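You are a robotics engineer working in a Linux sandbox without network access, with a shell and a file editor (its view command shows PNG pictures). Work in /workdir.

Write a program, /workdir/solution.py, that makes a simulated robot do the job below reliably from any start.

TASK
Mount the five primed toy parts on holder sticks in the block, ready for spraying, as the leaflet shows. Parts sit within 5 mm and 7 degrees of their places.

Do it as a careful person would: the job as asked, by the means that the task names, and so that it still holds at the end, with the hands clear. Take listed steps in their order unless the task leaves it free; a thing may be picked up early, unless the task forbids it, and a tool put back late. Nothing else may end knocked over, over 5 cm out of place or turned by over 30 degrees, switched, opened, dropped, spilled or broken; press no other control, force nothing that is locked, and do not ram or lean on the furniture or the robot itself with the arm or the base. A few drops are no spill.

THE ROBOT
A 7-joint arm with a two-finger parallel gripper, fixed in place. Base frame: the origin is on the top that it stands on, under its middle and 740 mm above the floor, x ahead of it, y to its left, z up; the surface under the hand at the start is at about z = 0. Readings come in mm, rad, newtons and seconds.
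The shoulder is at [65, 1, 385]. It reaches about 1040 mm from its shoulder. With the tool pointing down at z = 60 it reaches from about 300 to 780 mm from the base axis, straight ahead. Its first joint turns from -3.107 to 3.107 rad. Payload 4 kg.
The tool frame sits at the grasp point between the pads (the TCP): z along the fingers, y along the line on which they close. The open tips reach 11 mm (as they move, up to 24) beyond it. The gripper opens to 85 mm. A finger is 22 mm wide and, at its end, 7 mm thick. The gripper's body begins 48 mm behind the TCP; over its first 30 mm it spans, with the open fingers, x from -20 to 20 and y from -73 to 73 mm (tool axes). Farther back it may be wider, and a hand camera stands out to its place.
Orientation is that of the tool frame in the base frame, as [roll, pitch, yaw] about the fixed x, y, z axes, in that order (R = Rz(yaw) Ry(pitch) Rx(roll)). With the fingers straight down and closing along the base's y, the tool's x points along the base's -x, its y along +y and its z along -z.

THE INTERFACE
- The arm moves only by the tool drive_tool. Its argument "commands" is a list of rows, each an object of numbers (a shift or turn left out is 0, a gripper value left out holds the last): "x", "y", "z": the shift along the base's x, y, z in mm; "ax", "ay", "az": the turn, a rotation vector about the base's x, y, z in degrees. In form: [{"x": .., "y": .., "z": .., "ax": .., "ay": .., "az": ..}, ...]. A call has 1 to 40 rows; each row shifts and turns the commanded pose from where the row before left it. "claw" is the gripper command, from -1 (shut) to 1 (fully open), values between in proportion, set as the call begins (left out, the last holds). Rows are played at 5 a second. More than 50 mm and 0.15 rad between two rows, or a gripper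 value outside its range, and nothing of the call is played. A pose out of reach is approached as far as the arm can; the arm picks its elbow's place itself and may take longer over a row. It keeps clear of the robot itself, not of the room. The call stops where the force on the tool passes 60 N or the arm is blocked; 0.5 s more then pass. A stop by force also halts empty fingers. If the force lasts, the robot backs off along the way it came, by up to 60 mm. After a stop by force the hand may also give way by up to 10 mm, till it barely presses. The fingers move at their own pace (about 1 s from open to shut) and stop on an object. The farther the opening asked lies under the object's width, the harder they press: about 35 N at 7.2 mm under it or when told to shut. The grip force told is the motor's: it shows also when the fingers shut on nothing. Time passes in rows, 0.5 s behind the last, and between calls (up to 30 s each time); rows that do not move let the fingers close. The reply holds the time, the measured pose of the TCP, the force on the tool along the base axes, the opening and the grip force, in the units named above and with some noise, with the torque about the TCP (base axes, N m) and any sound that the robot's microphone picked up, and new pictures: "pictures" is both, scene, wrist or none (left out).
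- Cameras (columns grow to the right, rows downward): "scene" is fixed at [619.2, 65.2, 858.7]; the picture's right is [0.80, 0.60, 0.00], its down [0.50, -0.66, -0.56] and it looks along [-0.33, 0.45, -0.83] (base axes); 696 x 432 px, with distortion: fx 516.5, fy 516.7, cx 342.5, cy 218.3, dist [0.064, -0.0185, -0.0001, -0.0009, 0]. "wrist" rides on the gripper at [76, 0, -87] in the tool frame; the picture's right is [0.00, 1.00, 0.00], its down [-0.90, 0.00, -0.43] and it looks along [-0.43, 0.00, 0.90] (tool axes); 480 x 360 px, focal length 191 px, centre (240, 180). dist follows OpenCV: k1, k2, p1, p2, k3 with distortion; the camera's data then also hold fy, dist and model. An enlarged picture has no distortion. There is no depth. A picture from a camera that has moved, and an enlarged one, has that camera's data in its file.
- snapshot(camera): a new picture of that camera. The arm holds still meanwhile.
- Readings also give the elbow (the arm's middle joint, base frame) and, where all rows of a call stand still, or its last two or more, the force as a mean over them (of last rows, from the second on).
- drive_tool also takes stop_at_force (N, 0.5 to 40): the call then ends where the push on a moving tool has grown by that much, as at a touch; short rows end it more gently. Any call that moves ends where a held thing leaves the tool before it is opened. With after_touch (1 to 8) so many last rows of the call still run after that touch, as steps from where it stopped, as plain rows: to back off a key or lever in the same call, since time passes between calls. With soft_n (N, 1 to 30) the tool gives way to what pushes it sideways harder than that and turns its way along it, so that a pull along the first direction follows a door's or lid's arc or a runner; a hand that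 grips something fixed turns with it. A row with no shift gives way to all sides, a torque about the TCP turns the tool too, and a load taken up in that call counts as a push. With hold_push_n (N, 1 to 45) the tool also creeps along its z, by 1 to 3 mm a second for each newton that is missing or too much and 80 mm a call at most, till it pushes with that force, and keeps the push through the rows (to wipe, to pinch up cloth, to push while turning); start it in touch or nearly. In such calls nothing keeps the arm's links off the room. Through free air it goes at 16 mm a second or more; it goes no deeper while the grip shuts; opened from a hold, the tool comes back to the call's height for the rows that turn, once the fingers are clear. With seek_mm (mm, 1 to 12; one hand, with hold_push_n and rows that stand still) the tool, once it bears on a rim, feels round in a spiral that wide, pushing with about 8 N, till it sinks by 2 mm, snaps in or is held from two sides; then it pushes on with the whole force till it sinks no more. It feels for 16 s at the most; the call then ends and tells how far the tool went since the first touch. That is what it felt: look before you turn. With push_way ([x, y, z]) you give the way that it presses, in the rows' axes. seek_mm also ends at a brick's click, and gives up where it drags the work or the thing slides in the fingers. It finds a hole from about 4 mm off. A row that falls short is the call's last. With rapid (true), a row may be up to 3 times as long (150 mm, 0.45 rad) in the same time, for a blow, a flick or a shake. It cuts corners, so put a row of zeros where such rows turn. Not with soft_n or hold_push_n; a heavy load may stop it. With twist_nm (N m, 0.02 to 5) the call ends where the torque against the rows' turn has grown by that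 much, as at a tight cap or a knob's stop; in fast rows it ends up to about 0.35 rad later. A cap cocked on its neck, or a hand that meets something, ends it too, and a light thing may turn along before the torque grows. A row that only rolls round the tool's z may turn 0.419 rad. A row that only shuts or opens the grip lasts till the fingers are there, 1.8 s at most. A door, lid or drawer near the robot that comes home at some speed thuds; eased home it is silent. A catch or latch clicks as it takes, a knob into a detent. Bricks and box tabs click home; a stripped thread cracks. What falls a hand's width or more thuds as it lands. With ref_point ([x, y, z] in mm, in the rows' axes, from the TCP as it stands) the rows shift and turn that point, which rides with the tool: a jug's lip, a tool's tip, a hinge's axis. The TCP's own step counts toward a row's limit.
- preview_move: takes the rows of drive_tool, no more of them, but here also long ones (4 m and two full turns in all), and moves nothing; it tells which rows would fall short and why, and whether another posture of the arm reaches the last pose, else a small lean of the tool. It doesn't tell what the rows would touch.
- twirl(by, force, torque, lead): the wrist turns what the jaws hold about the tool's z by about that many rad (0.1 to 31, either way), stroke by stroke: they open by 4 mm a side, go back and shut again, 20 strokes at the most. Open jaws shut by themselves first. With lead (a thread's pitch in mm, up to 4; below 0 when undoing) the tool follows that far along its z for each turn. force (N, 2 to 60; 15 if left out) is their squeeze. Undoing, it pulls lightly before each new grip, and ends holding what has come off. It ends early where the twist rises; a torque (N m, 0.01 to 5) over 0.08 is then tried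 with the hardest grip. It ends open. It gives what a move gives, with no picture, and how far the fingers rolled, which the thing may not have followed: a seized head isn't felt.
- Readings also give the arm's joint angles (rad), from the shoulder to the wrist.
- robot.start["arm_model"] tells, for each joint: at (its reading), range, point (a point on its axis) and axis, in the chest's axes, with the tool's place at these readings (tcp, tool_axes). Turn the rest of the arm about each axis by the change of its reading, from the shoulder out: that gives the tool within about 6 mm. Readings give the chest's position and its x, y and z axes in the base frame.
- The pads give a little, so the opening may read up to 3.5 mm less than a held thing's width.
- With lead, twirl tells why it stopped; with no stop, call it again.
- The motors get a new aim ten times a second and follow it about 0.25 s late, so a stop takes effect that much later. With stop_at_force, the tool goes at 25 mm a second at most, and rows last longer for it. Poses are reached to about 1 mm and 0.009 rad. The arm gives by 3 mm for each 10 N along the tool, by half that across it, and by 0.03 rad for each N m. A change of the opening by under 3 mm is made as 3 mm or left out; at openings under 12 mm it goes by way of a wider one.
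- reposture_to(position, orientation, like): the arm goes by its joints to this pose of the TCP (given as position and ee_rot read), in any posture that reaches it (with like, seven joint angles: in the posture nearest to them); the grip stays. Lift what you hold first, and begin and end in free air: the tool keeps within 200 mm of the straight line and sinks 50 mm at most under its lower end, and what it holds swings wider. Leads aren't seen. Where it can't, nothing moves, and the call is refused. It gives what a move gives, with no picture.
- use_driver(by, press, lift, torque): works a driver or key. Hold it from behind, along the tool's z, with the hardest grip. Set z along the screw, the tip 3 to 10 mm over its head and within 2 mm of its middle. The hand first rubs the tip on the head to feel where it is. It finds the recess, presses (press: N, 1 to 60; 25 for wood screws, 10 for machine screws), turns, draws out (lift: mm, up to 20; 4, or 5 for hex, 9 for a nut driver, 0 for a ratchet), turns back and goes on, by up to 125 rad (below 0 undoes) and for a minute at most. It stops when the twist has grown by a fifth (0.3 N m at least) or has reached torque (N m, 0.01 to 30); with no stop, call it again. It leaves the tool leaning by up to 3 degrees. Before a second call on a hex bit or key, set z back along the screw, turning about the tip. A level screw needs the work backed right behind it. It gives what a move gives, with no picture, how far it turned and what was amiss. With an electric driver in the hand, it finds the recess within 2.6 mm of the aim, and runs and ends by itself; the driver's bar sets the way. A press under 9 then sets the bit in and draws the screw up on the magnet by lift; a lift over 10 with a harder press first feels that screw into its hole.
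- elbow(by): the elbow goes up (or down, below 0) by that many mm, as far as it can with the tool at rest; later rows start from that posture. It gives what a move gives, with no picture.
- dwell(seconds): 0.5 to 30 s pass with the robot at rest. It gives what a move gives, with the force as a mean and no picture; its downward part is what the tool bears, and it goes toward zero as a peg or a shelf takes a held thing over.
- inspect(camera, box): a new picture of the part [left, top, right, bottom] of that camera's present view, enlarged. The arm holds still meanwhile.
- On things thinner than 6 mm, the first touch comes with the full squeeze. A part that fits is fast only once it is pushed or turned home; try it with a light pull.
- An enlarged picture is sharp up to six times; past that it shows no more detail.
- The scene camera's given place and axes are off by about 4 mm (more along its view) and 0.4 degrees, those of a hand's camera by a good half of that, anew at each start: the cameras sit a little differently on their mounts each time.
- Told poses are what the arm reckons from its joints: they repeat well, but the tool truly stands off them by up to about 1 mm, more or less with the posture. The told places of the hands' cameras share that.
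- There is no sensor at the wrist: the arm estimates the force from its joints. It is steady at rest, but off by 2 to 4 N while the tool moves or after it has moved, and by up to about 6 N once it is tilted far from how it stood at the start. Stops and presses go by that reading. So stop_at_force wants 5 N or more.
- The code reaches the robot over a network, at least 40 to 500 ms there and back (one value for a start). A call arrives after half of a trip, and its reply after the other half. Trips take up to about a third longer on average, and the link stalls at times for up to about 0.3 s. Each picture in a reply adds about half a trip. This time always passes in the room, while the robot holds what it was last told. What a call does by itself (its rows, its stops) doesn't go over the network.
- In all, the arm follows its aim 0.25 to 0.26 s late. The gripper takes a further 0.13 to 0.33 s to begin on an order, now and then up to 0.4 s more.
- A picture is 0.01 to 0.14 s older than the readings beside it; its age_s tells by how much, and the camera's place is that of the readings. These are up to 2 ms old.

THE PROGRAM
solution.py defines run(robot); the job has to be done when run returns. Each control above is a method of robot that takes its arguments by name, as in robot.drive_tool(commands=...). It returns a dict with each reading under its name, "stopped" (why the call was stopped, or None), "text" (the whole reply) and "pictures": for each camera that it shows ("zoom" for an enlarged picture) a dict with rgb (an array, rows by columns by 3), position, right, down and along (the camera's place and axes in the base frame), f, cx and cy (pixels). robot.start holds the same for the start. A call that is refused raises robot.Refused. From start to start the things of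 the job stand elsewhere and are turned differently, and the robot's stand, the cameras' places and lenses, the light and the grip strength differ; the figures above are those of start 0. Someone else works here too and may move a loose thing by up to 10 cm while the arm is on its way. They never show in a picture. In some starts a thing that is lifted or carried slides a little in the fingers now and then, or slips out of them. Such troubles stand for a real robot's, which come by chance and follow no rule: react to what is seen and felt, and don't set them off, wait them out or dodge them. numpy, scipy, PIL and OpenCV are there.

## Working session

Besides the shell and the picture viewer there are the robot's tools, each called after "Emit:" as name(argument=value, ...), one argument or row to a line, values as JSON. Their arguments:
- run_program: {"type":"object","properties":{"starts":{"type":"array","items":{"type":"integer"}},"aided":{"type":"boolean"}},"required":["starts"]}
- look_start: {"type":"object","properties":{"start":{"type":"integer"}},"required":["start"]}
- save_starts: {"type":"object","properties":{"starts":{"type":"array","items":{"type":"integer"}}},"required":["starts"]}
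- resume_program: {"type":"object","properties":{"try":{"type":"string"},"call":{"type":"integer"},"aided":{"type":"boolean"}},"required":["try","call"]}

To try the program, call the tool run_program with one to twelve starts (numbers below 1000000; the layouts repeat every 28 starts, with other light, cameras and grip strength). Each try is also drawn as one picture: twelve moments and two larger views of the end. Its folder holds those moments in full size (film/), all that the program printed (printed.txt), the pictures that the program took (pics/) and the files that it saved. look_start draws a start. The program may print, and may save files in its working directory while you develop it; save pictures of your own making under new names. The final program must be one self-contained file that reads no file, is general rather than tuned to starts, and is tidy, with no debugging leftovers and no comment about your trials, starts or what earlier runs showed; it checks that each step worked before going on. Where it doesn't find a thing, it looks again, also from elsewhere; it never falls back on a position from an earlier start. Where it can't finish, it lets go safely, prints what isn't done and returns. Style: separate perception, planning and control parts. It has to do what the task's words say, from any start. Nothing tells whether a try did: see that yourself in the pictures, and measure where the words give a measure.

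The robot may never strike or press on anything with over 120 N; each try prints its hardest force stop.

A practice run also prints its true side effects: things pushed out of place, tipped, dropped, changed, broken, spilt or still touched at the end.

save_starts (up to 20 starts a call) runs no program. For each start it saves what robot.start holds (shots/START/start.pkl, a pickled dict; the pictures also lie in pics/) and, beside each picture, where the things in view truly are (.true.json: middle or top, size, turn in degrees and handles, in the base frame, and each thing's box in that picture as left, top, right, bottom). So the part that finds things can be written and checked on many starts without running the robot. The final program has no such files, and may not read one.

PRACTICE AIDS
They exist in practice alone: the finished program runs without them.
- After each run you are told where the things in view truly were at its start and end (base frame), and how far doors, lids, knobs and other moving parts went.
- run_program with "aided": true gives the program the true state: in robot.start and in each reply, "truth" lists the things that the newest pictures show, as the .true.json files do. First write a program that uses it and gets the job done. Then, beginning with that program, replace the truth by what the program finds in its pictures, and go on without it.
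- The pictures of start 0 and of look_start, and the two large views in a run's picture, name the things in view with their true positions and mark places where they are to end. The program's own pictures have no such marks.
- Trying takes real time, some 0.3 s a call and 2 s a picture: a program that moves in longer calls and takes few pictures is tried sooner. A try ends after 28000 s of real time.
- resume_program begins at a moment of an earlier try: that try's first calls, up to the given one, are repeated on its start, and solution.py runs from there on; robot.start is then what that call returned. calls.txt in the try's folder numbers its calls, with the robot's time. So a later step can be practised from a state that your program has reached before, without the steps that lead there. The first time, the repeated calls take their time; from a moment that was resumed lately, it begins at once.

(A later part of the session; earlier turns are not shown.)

```bash
cd /workdir; wc -l src/*.py; cat solution.py; cat src/5_job.py
```

```text
   366 src/1_model.py
   743 src/2_perception.py
   527 src/3_planning.py
    92 src/4_control.py
   557 src/5_job.py
  2285 total
import sys; sys.path.insert(0,'/workdir')
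import dev
from dev import run
dev.TROUBLES=16
dev.DROPS.update({1:('push',(0,0,-7)),2:('push',(0,0,-6),0.12),5:('push',(0,0,-7)),7:('push',(0,0,-5)),8:('push',(2,0,-5),0.3),10:('push',(0,3,-4)),11:('push',(0,0,-7),-0.3)})
# ======================================================================================================================
# The job
# ======================================================================================================================

class Job:
    MOST_TROUBLES, MOST_TRIPS, MOST_PUSHES = 16, 70, 10
    CERTAIN, CLEAR, SEEN, FAINT = 0.52, 0.39, 0.3, 0.22  # how well a thing's outline is matched
    WELL_SEATED, SEATED = (3.3, 4.5), (5.0, 7.0)  # how far (mm, degrees) a thing should be, and may be, off its place
    PROBES = (0, 0), (1.5, 0), (-1.5, 0), (0, 1.5), (0, -1.5)  # aims round a mouth: along the pads and across them

    def __init__(self, robot):
        self.setbacks = (Trouble, robot.Refused, ValueError)  # the last where a fit has nothing to go on
        self.arm = Arm(robot)
        self.eyes = Eyes(robot, self.arm)
        self.planner = Planner(self.arm.kinematics, self.eyes.lens(self.eyes.scene))
        self.world = None
        self.held = None  # in the tool's frame
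        self.in_doubt = False  # of how the held thing lies in the fingers
        self.is_due = True  # whether the held thing is to be mounted, and not only to be put aside
        self.calibrated = False
        self.lost = 0  # how many things the last search didn't find
        self.suspects = []  # finds that have led to nothing
        self.false_alarms = 0
        self.deliveries = 0  # how often the held thing has been on its way
        self.tried_seats = set()  # those that a thing has been brought to
        self.mountings = Counter()  # how often each seat has been filled

    def run(self):
        troubles = trips = 0
        surveyed = current = False
        while troubles < self.MOST_TROUBLES and trips < self.MOST_TRIPS:
            try:
                if not current:
                    self.survey()
                    surveyed = current = True
                if self.held or self.open_steps():
                    trips, surveyed = trips + 1, False
                    current = self.deliver() if self.held else self.take_on_next()
                elif surveyed:
                    break
                else:
                    current = False
            except self.setbacks as trouble:
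                print("Trouble:", trouble)
                troubles, current = troubles + 1, False
        self.wind_up()

    def open_steps(self):
        """The kinds that wait to be mounted and are at hand, in the leaflet's order."""
        at_hand = {thing.kind for thing in self.world.loose}
        return [kind for kind in KIT if kind in at_hand and self.world.free_holes(kind)]

    def take_on_next(self):
        """Begins the first open step: fetches a thing for it or, where none can be gripped, one that lies in the way,
        or else pushes one free. Returns whether all places are still known."""
        world = self.world
        for kind in self.open_steps():
            wanted = [thing for thing in world.loose if thing.kind is kind]
            in_the_way = [thing for thing in world.loose
                          if thing.kind is not kind and min(gap_between(thing, other) for other in wanted) < 25]
            for things, self.is_due in ((wanted, True), (in_the_way, False)):
                grasp = self.planner.choose_grasp(world, things, self.arm.angles, self.is_due)
                if grasp:
                    self.fetch(grasp)
                    return True
            for thing in wanted if len(self.planner.pushed) < self.MOST_PUSHES else []:
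                push = self.planner.choose_push(world, thing, self.arm.angles)
                if push:
                    self.nudge(push)
                    return False
            self.suspects += wanted
        raise Trouble("none of the things that are left can be gripped")

    def wind_up(self):
        """Leaves the hand empty and clear, and tells what isn't done."""
        for _ in range(8):
            try:
                if not self.held:
                    self.rise_to(300)
                    break
                self.is_due = False
                self.deliver()
            except self.setbacks as trouble:
                print("Trouble:", trouble)
        done = Counter(kind for kind, _ in self.world.mounted) if self.world else Counter()
        left = [f"{count} x {kind.name}" for kind, count in (Counter(KIT) - done).items()]
        print("Not mounted: " + ", ".join(left) if left else "All five parts are mounted.")

    # Moving

    def check_grip(self):
        if self.held and self.arm.opening < 0.6 * self.held.kind.width:
            name, self.held = self.held.kind.name, None
            raise Trouble(f"the {name} has left the fingers")

    def check_move(self, arrived):
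        self.check_grip()
        if not arrived:
            raise Trouble(f"a move fell short ({self.arm.stopped})")

    def rise_to(self, height):
        if self.arm.pose[2, 3] < height:
            self.arm.glide(shifted(self.arm.pose, UP * (height - self.arm.pose[2, 3])), pace=40)

    def travel(self, stance):
        """Brings the tool to a stance's hover."""
        if not stance:
            raise Trouble("no pose of the arm is free for the next step")
        space = Space(self.world, ground=UNDER_PART_HEIGHT)  # loose things may have been moved into the way
        route = self.planner.route(space, self.arm.angles, stance.angles, self.arm.opening, self.held)
        self.planner.shunned.append(stance.pose)
        if not route:
            self.rise_to(self.arm.pose[2, 3] + 60)
            raise Trouble("no free way to the next pose")
        for angles in route:
            self.check_move(self.arm.swing(angles))
        self.planner.shunned.pop()

    def let_go(self):
        """Opens the fingers round the held thing, which now stands by itself, and draws back."""
        opening, clear = self.planner.way_out(Space(self.world), self.arm.pose, self.arm.angles, self.held.kind)
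        self.arm.open_to(opening)
        self.held = None
        self.check_move(self.arm.glide(clear))

    # Looking

    def carried_thing(self):
        return Thing(self.held.kind, self.arm.pose @ self.held.pose)

    def in_sight(self):
        return self.world.things + ([self.carried_thing()] if self.held else [])

    def missing(self, *kinds):
        return sum(KIT[kind] for kind in kinds) - sum(thing.kind in kinds for thing in self.in_sight())

    def blinded(self, views, things=()):
        for view in views:
            view.add_blinds([thing.solid.grown(-1) for thing in (self.world.block, self.world.leaflet, *things)])
        return views

    def look_at(self, points, margin=15.0):
        return self.blinded([self.eyes.look(camera, points, margin) for camera in (self.eyes.wrist, self.eyes.scene)])

    def look_from(self, target, distance, headings, slant=0):
        self.travel(self.planner.viewpoint(Space(self.world), target, distance, headings, slant, self.arm.angles))

    def look_over_board(self, target=(0, 0, 0), slant=0):
        """Takes the hand camera to where it overlooks a place, given in the board's frame."""
        board = self.world.board
        self.look_from(carried(board.pose, [target])[0], 450, yaw_of(board.pose) + np.array([0, np.pi]), slant)

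    def look_aside(self, side):
        self.look_over_board((0, 220 * side, 60), 15)
        return self.eyes.look(self.eyes.wrist)

    def get_bearings(self):
        """Finds the board, the leaflet and the block."""
        self.rise_to(380)
        board = find_board([self.eyes.look(self.eyes.scene)])
        if board.evidence < 0.25:
            self.rise_to(self.arm.pose[2, 3] + 100)
            board = find_board([self.eyes.look(camera) for camera in (self.eyes.scene, self.eyes.wrist)])
        if board.evidence < 0.1:
            raise Trouble("the board isn't in sight")
        level = pose_of(board.middle * [1, 1, 0] + UP * BOARD_TOP, yawed(yaw_of(board.pose)))
        world = self.world = World(Thing(BOARD, level))
        self.look_over_board()
        wide = [self.eyes.look(camera) for camera in (self.eyes.scene, self.eyes.wrist)]
        world.board = refound_board(world.board, wide[1:])
        if world.board.match < self.SEEN:
            raise Trouble("the hand camera doesn't find the board")
        wide += [self.look_aside(side) for side in (-1, 1)]
        shift_camera(wide[0], refound_board(world.board, wide[:1]).middle - world.board.middle)
        world.leaflet = find_leaflet(wide, world.board)
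        world.block = find_block(wide[:2], world.board)
        self.calibrate(wide)
        fit({world.leaflet: LEAFLET_PLAY}, wide, (10, 6, 4, 2))

    def calibrate(self, wide):
        """Learns from close looks at the block how the cameras truly sit. A second try looks from other places."""
        world, eyes = self.world, self.eyes
        scene = eyes.look(eyes.scene, world.block.solid.rim_points(300), 40)
        close, poses, heading = [], [], np.arctan2(self.arm.pose[1, 1], self.arm.pose[0, 1])
        for turned, distance, slant in ((0, 230, 0), (2.0, 280, 30), (-2.0, 280, 30)):
            self.look_from(world.block.middle, distance, [heading + turned], slant)
            close.append(eyes.look(eyes.wrist, world.block.solid.rim_points(300), 30))
            poses.append(self.arm.pose)
        world.block = calibrate_hand_camera(world.block, close)
        world.board = refound_board(world.board, wide[1:])
        calibrate_scene_camera(world, wide[0], scene)
        fit({world.block: ON_THE_LEVEL, world.board: ON_THE_LEVEL, eyes.wrist: HAND_CAMERA_PLAY,
             eyes.scene: SCENE_CAMERA_PLAY}, close + wide + [scene], (3, 2, 1, 1))
        if min(match_of(world.block, [view])[0] for view in close + [scene]) < self.SEEN:
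            eyes.wrist.pose, eyes.scene.pose = np.eye(4), np.eye(4)
            self.planner.shunned += poses
            raise Trouble("the pictures of the block don't agree")
        self.calibrated = True

    def survey(self):
        """Finds all things anew, and looks from further places while any is missing. Suspect finds come last."""
        if not self.calibrated:
            self.get_bearings()
        if not self.held:
            self.arm.open_to(max(self.arm.opening, 26))
        suspects = []
        for along, slant in ((0, 0), (200, 15), (-200, 15), (0, 30)):
            self.look_over_board((along, 0, 0), slant)
            self.take_stock(again=slant > 0)
            suspects += [thing for thing in self.world.loose if self.is_suspect(thing)]
            self.world.loose = [thing for thing in self.world.loose if thing not in suspects]
            if self.missing(*KIT) <= self.lost:
                break
        for thing in suspects:
            self.admit(thing, [], self.FAINT)
        self.lost, self.suspects = self.missing(*KIT), []
        if self.lost:
            print("Not all things are in sight.")

    def is_suspect(self, thing):
        return any(other.kind is thing.kind and is_near(thing, other, 8, 180) for other in self.suspects)

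    def take_stock(self, again):
        """Checks what was known, then seeks the rest. Looking again, it keeps hidden finds and takes fainter ones."""
        world, least = self.world, self.FAINT if again else self.SEEN
        tiles = [carried(world.board.pose, grid((150, 180), 30, (0, 40)) + [x, 0, 0]) for x in (-290, 0, 290)]
        views = [self.eyes.look(camera, tile) for tile in tiles for camera in (self.eyes.wrist, self.eyes.scene)]
        self.refind_slabs(views)
        former, world.loose = world.loose, []
        if self.mountings:
            self.check_seats()
        self.blinded(views, world.mounted.values())
        for thing in [thing for thing in former if not self.is_suspect(thing)]:
            found = follow(thing, views, former)
            if found.shown > 0.5 and is_near(found, thing, 4, 6):
                self.admit(found, views, least)
            elif again and found.shown <= 0.5:
                self.admit(thing, [], least)
        self.search_seats()
        put_off = []
        for thing, bonus in self.guesses(views):
            if thing.match + bonus > self.CERTAIN and not self.is_suspect(thing):
                self.admit(thing, views, least)
            else:
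                put_off.append((thing.match + bonus - self.is_suspect(thing), thing))
        for _, thing in sorted(put_off, key=lambda guess: -guess[0]):
            self.admit(thing, views, least)
        for kind in STICKS:
            if again and self.missing(kind):
                close = self.look_at(world.block.solid.rim_points(300), 100)
                for stick in sticks_at_block(kind, close, world, self.in_sight()):
                    self.admit(stick, close, self.SEEN)
        lying = [thing for thing in world.loose if thing.kind in STICKS]
        if lying and world.rack is None:
            world.rack = find_rack(world.board, lying)
        world.loose = [racked(thing, views, world, self.in_sight()) for thing in world.loose]

    def refind_slabs(self, views):
        """Follows the board, which slides under a light push, and finds the block wherever it has got to."""
        world = self.world
        board = best_fit([Thing(BOARD, world.board.pose)], views, (8, 4, 2, 1), others=self.in_sight())
        if board.match > self.SEEN:
            world.board = board
        play = LEANING if world.block_may_lean else ON_THE_LEVEL
        block = best_fit([Thing(BLOCK, world.block.pose)], views, (3, 2, 1), play, self.in_sight())
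        if block.match < self.SEEN:
            block = find_block(views, world.board, world.block)
        if block.match < 0.6 * self.SEEN:
            raise Trouble("the block isn't in sight")
        world.block = block

    def admit(self, thing, views, least):
        """Enters a find as a loose thing, if it matches well enough, has its room, and the kit has one left for it."""
        if (thing.match > least and self.missing(thing.kind) and not overlaps(thing, self.in_sight())
                and (thing.kind in PARTS or not views or is_stick_coloured(thing, views, self.world.board))):
            self.world.loose.append(thing)

    def guesses(self, views):
        """Guesses at things, each with a bonus on its match, for as long as such things are missing."""
        world = self.world
        for cork in cork_spots(views, world, self.in_sight()):
            if self.missing(*STICKS):
                yield from identify_stick(cork, views, world, self.in_sight())
        for middle in round_spots(views, world, self.in_sight()) if self.missing(*PARTS) else []:
            kinds = [kind for kind in PARTS if self.missing(kind)]
            if kinds:
                close = self.blinded([self.eyes.look(self.eyes.scene, middle[None], 45)], world.mounted.values())
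                white = whiteness(middle, views, world.board)
                yield identify_part(middle, close + views, world, kinds, white, self.in_sight()), 0

    def check_seats(self):
        """Looks at each seat that has been filled. What is hidden there keeps its entry."""
        world, capped = self.world, set()
        expected = {key: world.seated(*key) for key in self.mountings}
        world.mounted = {key: expected[key] for key in world.mounted}
        views = self.look_at(np.vstack([on_axis(thing, (25, thing.kind.length)) for thing in expected.values()]), 30)
        for key in sorted(expected, key=lambda key: key[0] in STICKS):
            kind, hole = key
            if key in capped:
                world.mounted[key] = expected[key]
                continue
            found = follow(expected[key], views, self.in_sight())
            if found.shown < 0.3:
                is_there = key in world.mounted
            else:
                is_there = found.match > (self.FAINT if world.mounted.pop(key, None) else self.CLEAR)
                if is_there:
                    self.book(found, hole)
            if is_there:
                capped.add((HOLDER[kind], hole))

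    def search_seats(self):
        """Seeks missing things at the seats that have been tried: what slips there may go home, or stick halfway."""
        world = self.world
        for kind, hole in self.tried_seats:
            if self.missing(kind) and hole in world.free_holes(kind) and not world.is_blocked(kind, hole):
                seated = world.seated(kind, hole)
                thing = caught_at_seat(seated, self.look_at(seated.balls()[:, :3], 50), self.in_sight())
                if thing.shown > 0.5 and thing.match > self.CLEAR:
                    self.mountings[kind, hole] += 1
                    self.book(thing, hole)

    def book(self, thing, hole):
        """Enters a thing that was seen at a seat as mounted, or as loose if it has to be mounted anew."""
        key = thing.kind, hole
        limits = self.WELL_SEATED if thing.kind in PARTS and self.mountings[key] < 3 else self.SEATED
        if is_near(thing, self.world.seated(*key), *limits):
            self.world.mounted[key] = thing
        else:
            print(f"A {thing.kind.name} sits askew.")
            self.world.loose.append(thing)

    def check_surroundings(self):
        """Raises trouble if something has been moved since it was last seen."""
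        world, eyes = self.world, self.eyes
        views = self.blinded([eyes.look(eyes.wrist), eyes.look(eyes.scene, world.board.solid.rim_points(700))])
        gone = [thing for thing in world.loose + [world.block] if has_gone(thing, views, self.in_sight())]
        if gone and self.false_alarms < 2:
            self.false_alarms += 1
            raise Trouble(f"a {gone[0].kind.name} isn't where it was")

    # Handling

    def fetch(self, grasp):
        """Picks a thing up, unless a closer look calls for a new plan."""
        world, arm = self.world, self.arm
        planned, stance, kind = grasp.thing, grasp.stance, grasp.thing.kind
        arm.open_to(grasp.opening)
        self.travel(stance)
        self.check_surroundings()
        views, others = self.look_at(planned.balls()[:, :3], 30), [t for t in world.things if t is not planned]
        thing = follow(planned, views, others)
        if kind in STICKS and abs(axis_of(thing.pose)[2]) < 0.5:
            thing = racked(resloped(thing, views, world, others), views, world, others)
        if kind in PARTS and thing.middle[2] < world.floor_at(thing.middle) + 30:
            thing = identify_part(thing.middle + axis_of(thing.pose), views, world, [kind], others=others)
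        if thing.match < self.FAINT:
            self.planner.shunned.append(stance.pose)
            self.suspects.append(planned)
            raise Trouble(f"the {kind.name} isn't where it was")
        world.loose[world.loose.index(planned)] = thing
        if not is_near(thing, planned, 5, 10):
            return
        target = self.planner.adjusted(world, grasp, thing)
        way_back = place_of(stance.hover) - place_of(stance.pose)
        self.check_move(arm.glide(shifted(target, way_back * 0.7)))
        arrived = arm.glide(target, pace=5, stop_at_force=12) and arm.settle(target)
        if arrived:
            in_hand = inverse(arm.pose) @ thing.pose
            arm.open_to(0)
        if not arrived or not -5 < arm.opening - kind.width < (2 if kind in STICKS else 8):
            self.planner.shunned.append(stance.pose)
            opening = arm.opening
            self.suspects += [thing] * (opening < 3)
            arm.open_to(max(grasp.opening, opening + 6))
            arm.glide(shifted(arm.pose, way_back))
            raise Trouble(f"the grip on the {kind.name} failed at an opening of {opening:.0f} mm")
        world.loose.remove(thing)
        self.held, self.deliveries = Thing(kind, in_hand), 0
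        self.check_move(arm.glide(shifted(arm.pose, UP * 12), pace=6))
        self.check_move(arm.glide(shifted(arm.pose, self.planner.lift_off(world, self.held, arm.angles, way_back))))
        self.measure_held(self.look_at(self.carried_thing().balls()[:, :3], 45))

    def nudge(self, push):
        """Pushes a thing along with the shut fingers, as far as it goes easily."""
        arm = self.arm
        arm.open_to(0)
        self.travel(push.stance)
        self.check_surroundings()
        if arm.glide(push.stance.pose, pace=5, stop_at_force=12):
            arm.glide(shifted(push.stance.pose, push.shift), pace=2, stop_at_force=8)
            arm.glide(shifted(arm.pose, -3 * unit(push.shift)))
        self.rise_to(push.stance.hover[2, 3])

    def measure_held(self, views):
        """Finds the held thing anew. The hand camera alone, which sees it end on, isn't trusted with a big change."""
        expected = self.carried_thing()
        thing = find_held(expected, self.arm.pose, views, self.world.things)
        is_credible = is_near(thing, expected, 8, 10) or is_borne_out(thing, views[1:], self.SEEN)
        self.in_doubt = is_refuted(thing, views) or not is_credible
        if thing.match > self.SEEN and not self.in_doubt:
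            self.held.pose = inverse(self.arm.pose) @ thing.pose

    def examine_held(self):
        """Shows the held thing to the scene camera, to settle how it lies in the fingers."""
        stance = self.planner.showing(self.world, self.held, self.arm.angles)
        self.travel(stance)
        self.planner.shunned.append(stance.pose)
        self.measure_held(self.look_at(self.carried_thing().balls()[:, :3], 60))

    def deliver(self):
        """Mounts the held thing, or sets it down for a better grip. Returns whether all places are still known."""
        self.deliveries += 1
        if self.in_doubt and self.deliveries <= 4:
            self.examine_held()
        may_mount = self.is_due and self.deliveries <= 3
        hole, stance = self.planner.delivery(self.world, self.held, self.arm.angles, may_mount)
        if hole is None:
            self.set_down(stance)
            return False
        key = self.held.kind, hole
        self.mount(hole, stance)
        return bool(self.held) or key in self.world.mounted

    def aimed(self, place, axis):
        """The nearest tool pose that puts the held thing's foot at a place, and its axis that way."""
        thing = self.carried_thing().pose
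        return pose_of(place, aligning(axis_of(thing), axis)) @ shifted(self.arm.pose, -place_of(thing))

    def set_down(self, stance):
        self.travel(stance)
        goal = stance.pose @ self.held.pose
        self.check_surroundings()
        self.measure_held(self.look_at(self.carried_thing().balls()[:, :3], 30))
        if self.in_doubt and self.deliveries < 4:
            return
        target = self.aimed(place_of(goal), axis_of(goal))
        self.check_move(self.arm.glide(shifted(target, UP * 30)))
        self.arm.glide(target, pace=4, stop_at_force=12)
        self.check_grip()
        self.world.loose.append(self.carried_thing())
        self.let_go()

    def sight_seat(self, hole):
        """Measures the held thing and its seat in the same pictures. Returns the middle of the hole's or cork's top."""
        world, kind, arm = self.world, self.held.kind, self.arm
        key = HOLDER[kind], hole
        holder = Thing(key[0], world.mounted[key].pose) if kind in PARTS else None
        mouth = world.seat(kind, hole, CORK_LENGTH if holder else HOLE_DEPTH)
        spots = np.vstack([self.carried_thing().balls()[:, :3], mouth, world.seat(*key, HOLE_DEPTH)])
        views = self.look_at(spots, 45)
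        views[1].camera = Camera("scene", self.eyes.scene.pose)
        self.measure_held(views)
        thing, block, lean = self.carried_thing(), Thing(BLOCK, world.block.pose), 0.7 * world.block_may_lean
        plays = {thing: held_play(arm.pose), block: Play((2, 2, 0.7), (lean, lean, 0.5)),
                 views[1].camera: Play((1, 1, 1), (0, 0, 0))}
        others = [t for k, t in world.mounted.items() if k != key] + world.loose + [thing]
        if holder:
            plays[holder] = Play((1.5, 1.5, 0.7), (1, 1, 0))
            others.append(holder)
        fit(plays, views, (3, 2, 1, 0.7), others)
        seat = holder if holder and holder.shown > 0.2 else block
        if seat.shown > 0.2 and seat.match < self.FAINT:
            raise Trouble(f"the seat of the {kind.name} isn't where it was")
        self.held.pose = inverse(arm.pose) @ thing.pose
        if block.match >= self.FAINT:
            world.block = block
        if holder:
            world.mounted[key] = holder
            return carried(holder.pose, [UP * holder.kind.length])[0]
        return world.seat(kind, hole, HOLE_DEPTH)

    def mount(self, hole, stance):
        """Brings the held thing onto its seat and lets go, unless it has slid so far that a new plan is needed."""
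        world, kind, arm = self.world, self.held.kind, self.arm
        planned = self.held.pose
        gap = max((stance.pose @ planned)[2, 3] - world.seat(kind, hole)[2], 0) + 0.5

        def plan_holds():
            slid, turned = map(np.linalg.norm, pose_error(planned, self.held.pose))
            seated = self.aimed(world.seat(kind, hole, gap), world.upright)
            room = min(Space(world).hand_room(seated, open_width(kind), kind.width))
            return not self.in_doubt and slid < 20 and turned < 0.3 and room > 0

        self.tried_seats.add((kind, hole))
        self.travel(stance)
        self.check_surroundings()
        mouth = self.sight_seat(hole)
        for probe in self.PROBES[:1 + 2 * self.deliveries]:
            if plan_holds():
                self.check_move(arm.glide(self.aimed(mouth + UP * 8, world.upright), pace=5, stop_at_force=16))
                mouth = self.sight_seat(hole)
            if not plan_holds():
                self.rise_to(stance.hover[2, 3])
                return
            across = unit(arm.pose[:3, 1] * [1, 1, 0])
            aim = mouth + world.upright * 3 + np.dot(probe, [np.cross(UP, across), across])
            self.check_move(arm.settle(self.aimed(aim, world.upright)))
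            start = arm.pose
            if self.push_home(mouth, world.seat(kind, hole, gap)) and self.looks_seated(hole, gap):
                return self.leave_mounted(hole)
            self.rise_to(start[2, 3] + 5)
        self.planner.shunned.append(stance.pose)
        self.in_doubt = True
        self.rise_to(stance.hover[2, 3])
        raise Trouble(f"the {kind.name} doesn't go onto its seat")

    def push_home(self, mouth, seat):
        """Lowers the held thing straight from over the mouth, then onto its seat. Returns whether it got there, or
        so far that a part slides home once it is let go."""
        def over(point):
            return self.carried_thing().pose[2, 3] - point[2]

        arm, up = self.arm, self.world.upright
        if arm.glide(shifted(arm.pose, -up * (over(mouth) + 8)), pace=2, stop_at_force=16) and over(mouth) < -4.5:
            arm.glide(self.aimed(seat, up), pace=4, stop_at_force=30)
        self.check_grip()
        return over(seat) < (8 if self.held.kind in PARTS else 3)

    def looks_seated(self, hole, gap):
        """Whether the pictures leave the held thing on its seat, and don't show it pushed aside in the fingers."""
        views = self.look_at(self.carried_thing().balls()[:, :3], 30)
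        thing = find_held(self.carried_thing(), self.arm.pose, views, self.world.things)
        off = on_axis(thing, [20])[0] - self.world.seat(thing.kind, hole, 20)  # about the mouth's height
        rise, lean = (10, 15) if thing.kind in PARTS else (6, 8)
        return (np.linalg.norm(off[:2]) < 4 and off[2] < gap + rise and degrees_between(axis_of(thing.pose), UP) < lean
                and not is_refuted(thing, views))

    def leave_mounted(self, hole):
        """Lets go of a seated thing and checks that it stays in its place."""
        world, kind = self.world, self.held.kind
        if kind in PARTS:
            self.right_holder(hole)
        placed = world.seated(kind, hole)
        self.mountings[kind, hole] += 1
        self.false_alarms = 0
        world.mounted[kind, hole] = placed
        self.let_go()
        thing = follow(placed, self.look_at(placed.balls()[:, :3], 30), world.things)
        if thing.match < self.FAINT:
            raise Trouble(f"the {kind.name} isn't seen on its seat")
        del world.mounted[kind, hole]
        self.book(thing, hole)

    def right_holder(self, hole):
        """A leaning stick has its foot at the wall of its hole: tilting it the other way brings the foot back."""
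        holder = self.world.mounted[HOLDER[self.held.kind], hole]
        lean = (axis_of(holder.pose) - self.world.upright) * [1, 1, 0]
        if np.linalg.norm(lean) > 0.018:
            upright = self.arm.pose
            self.arm.glide(shifted(upright, -unit(lean) * 0.018 * holder.kind.length), pace=1)
            self.arm.glide(upright, pace=1)
        self.check_grip()


def run(robot):
    Job(robot).run()
```

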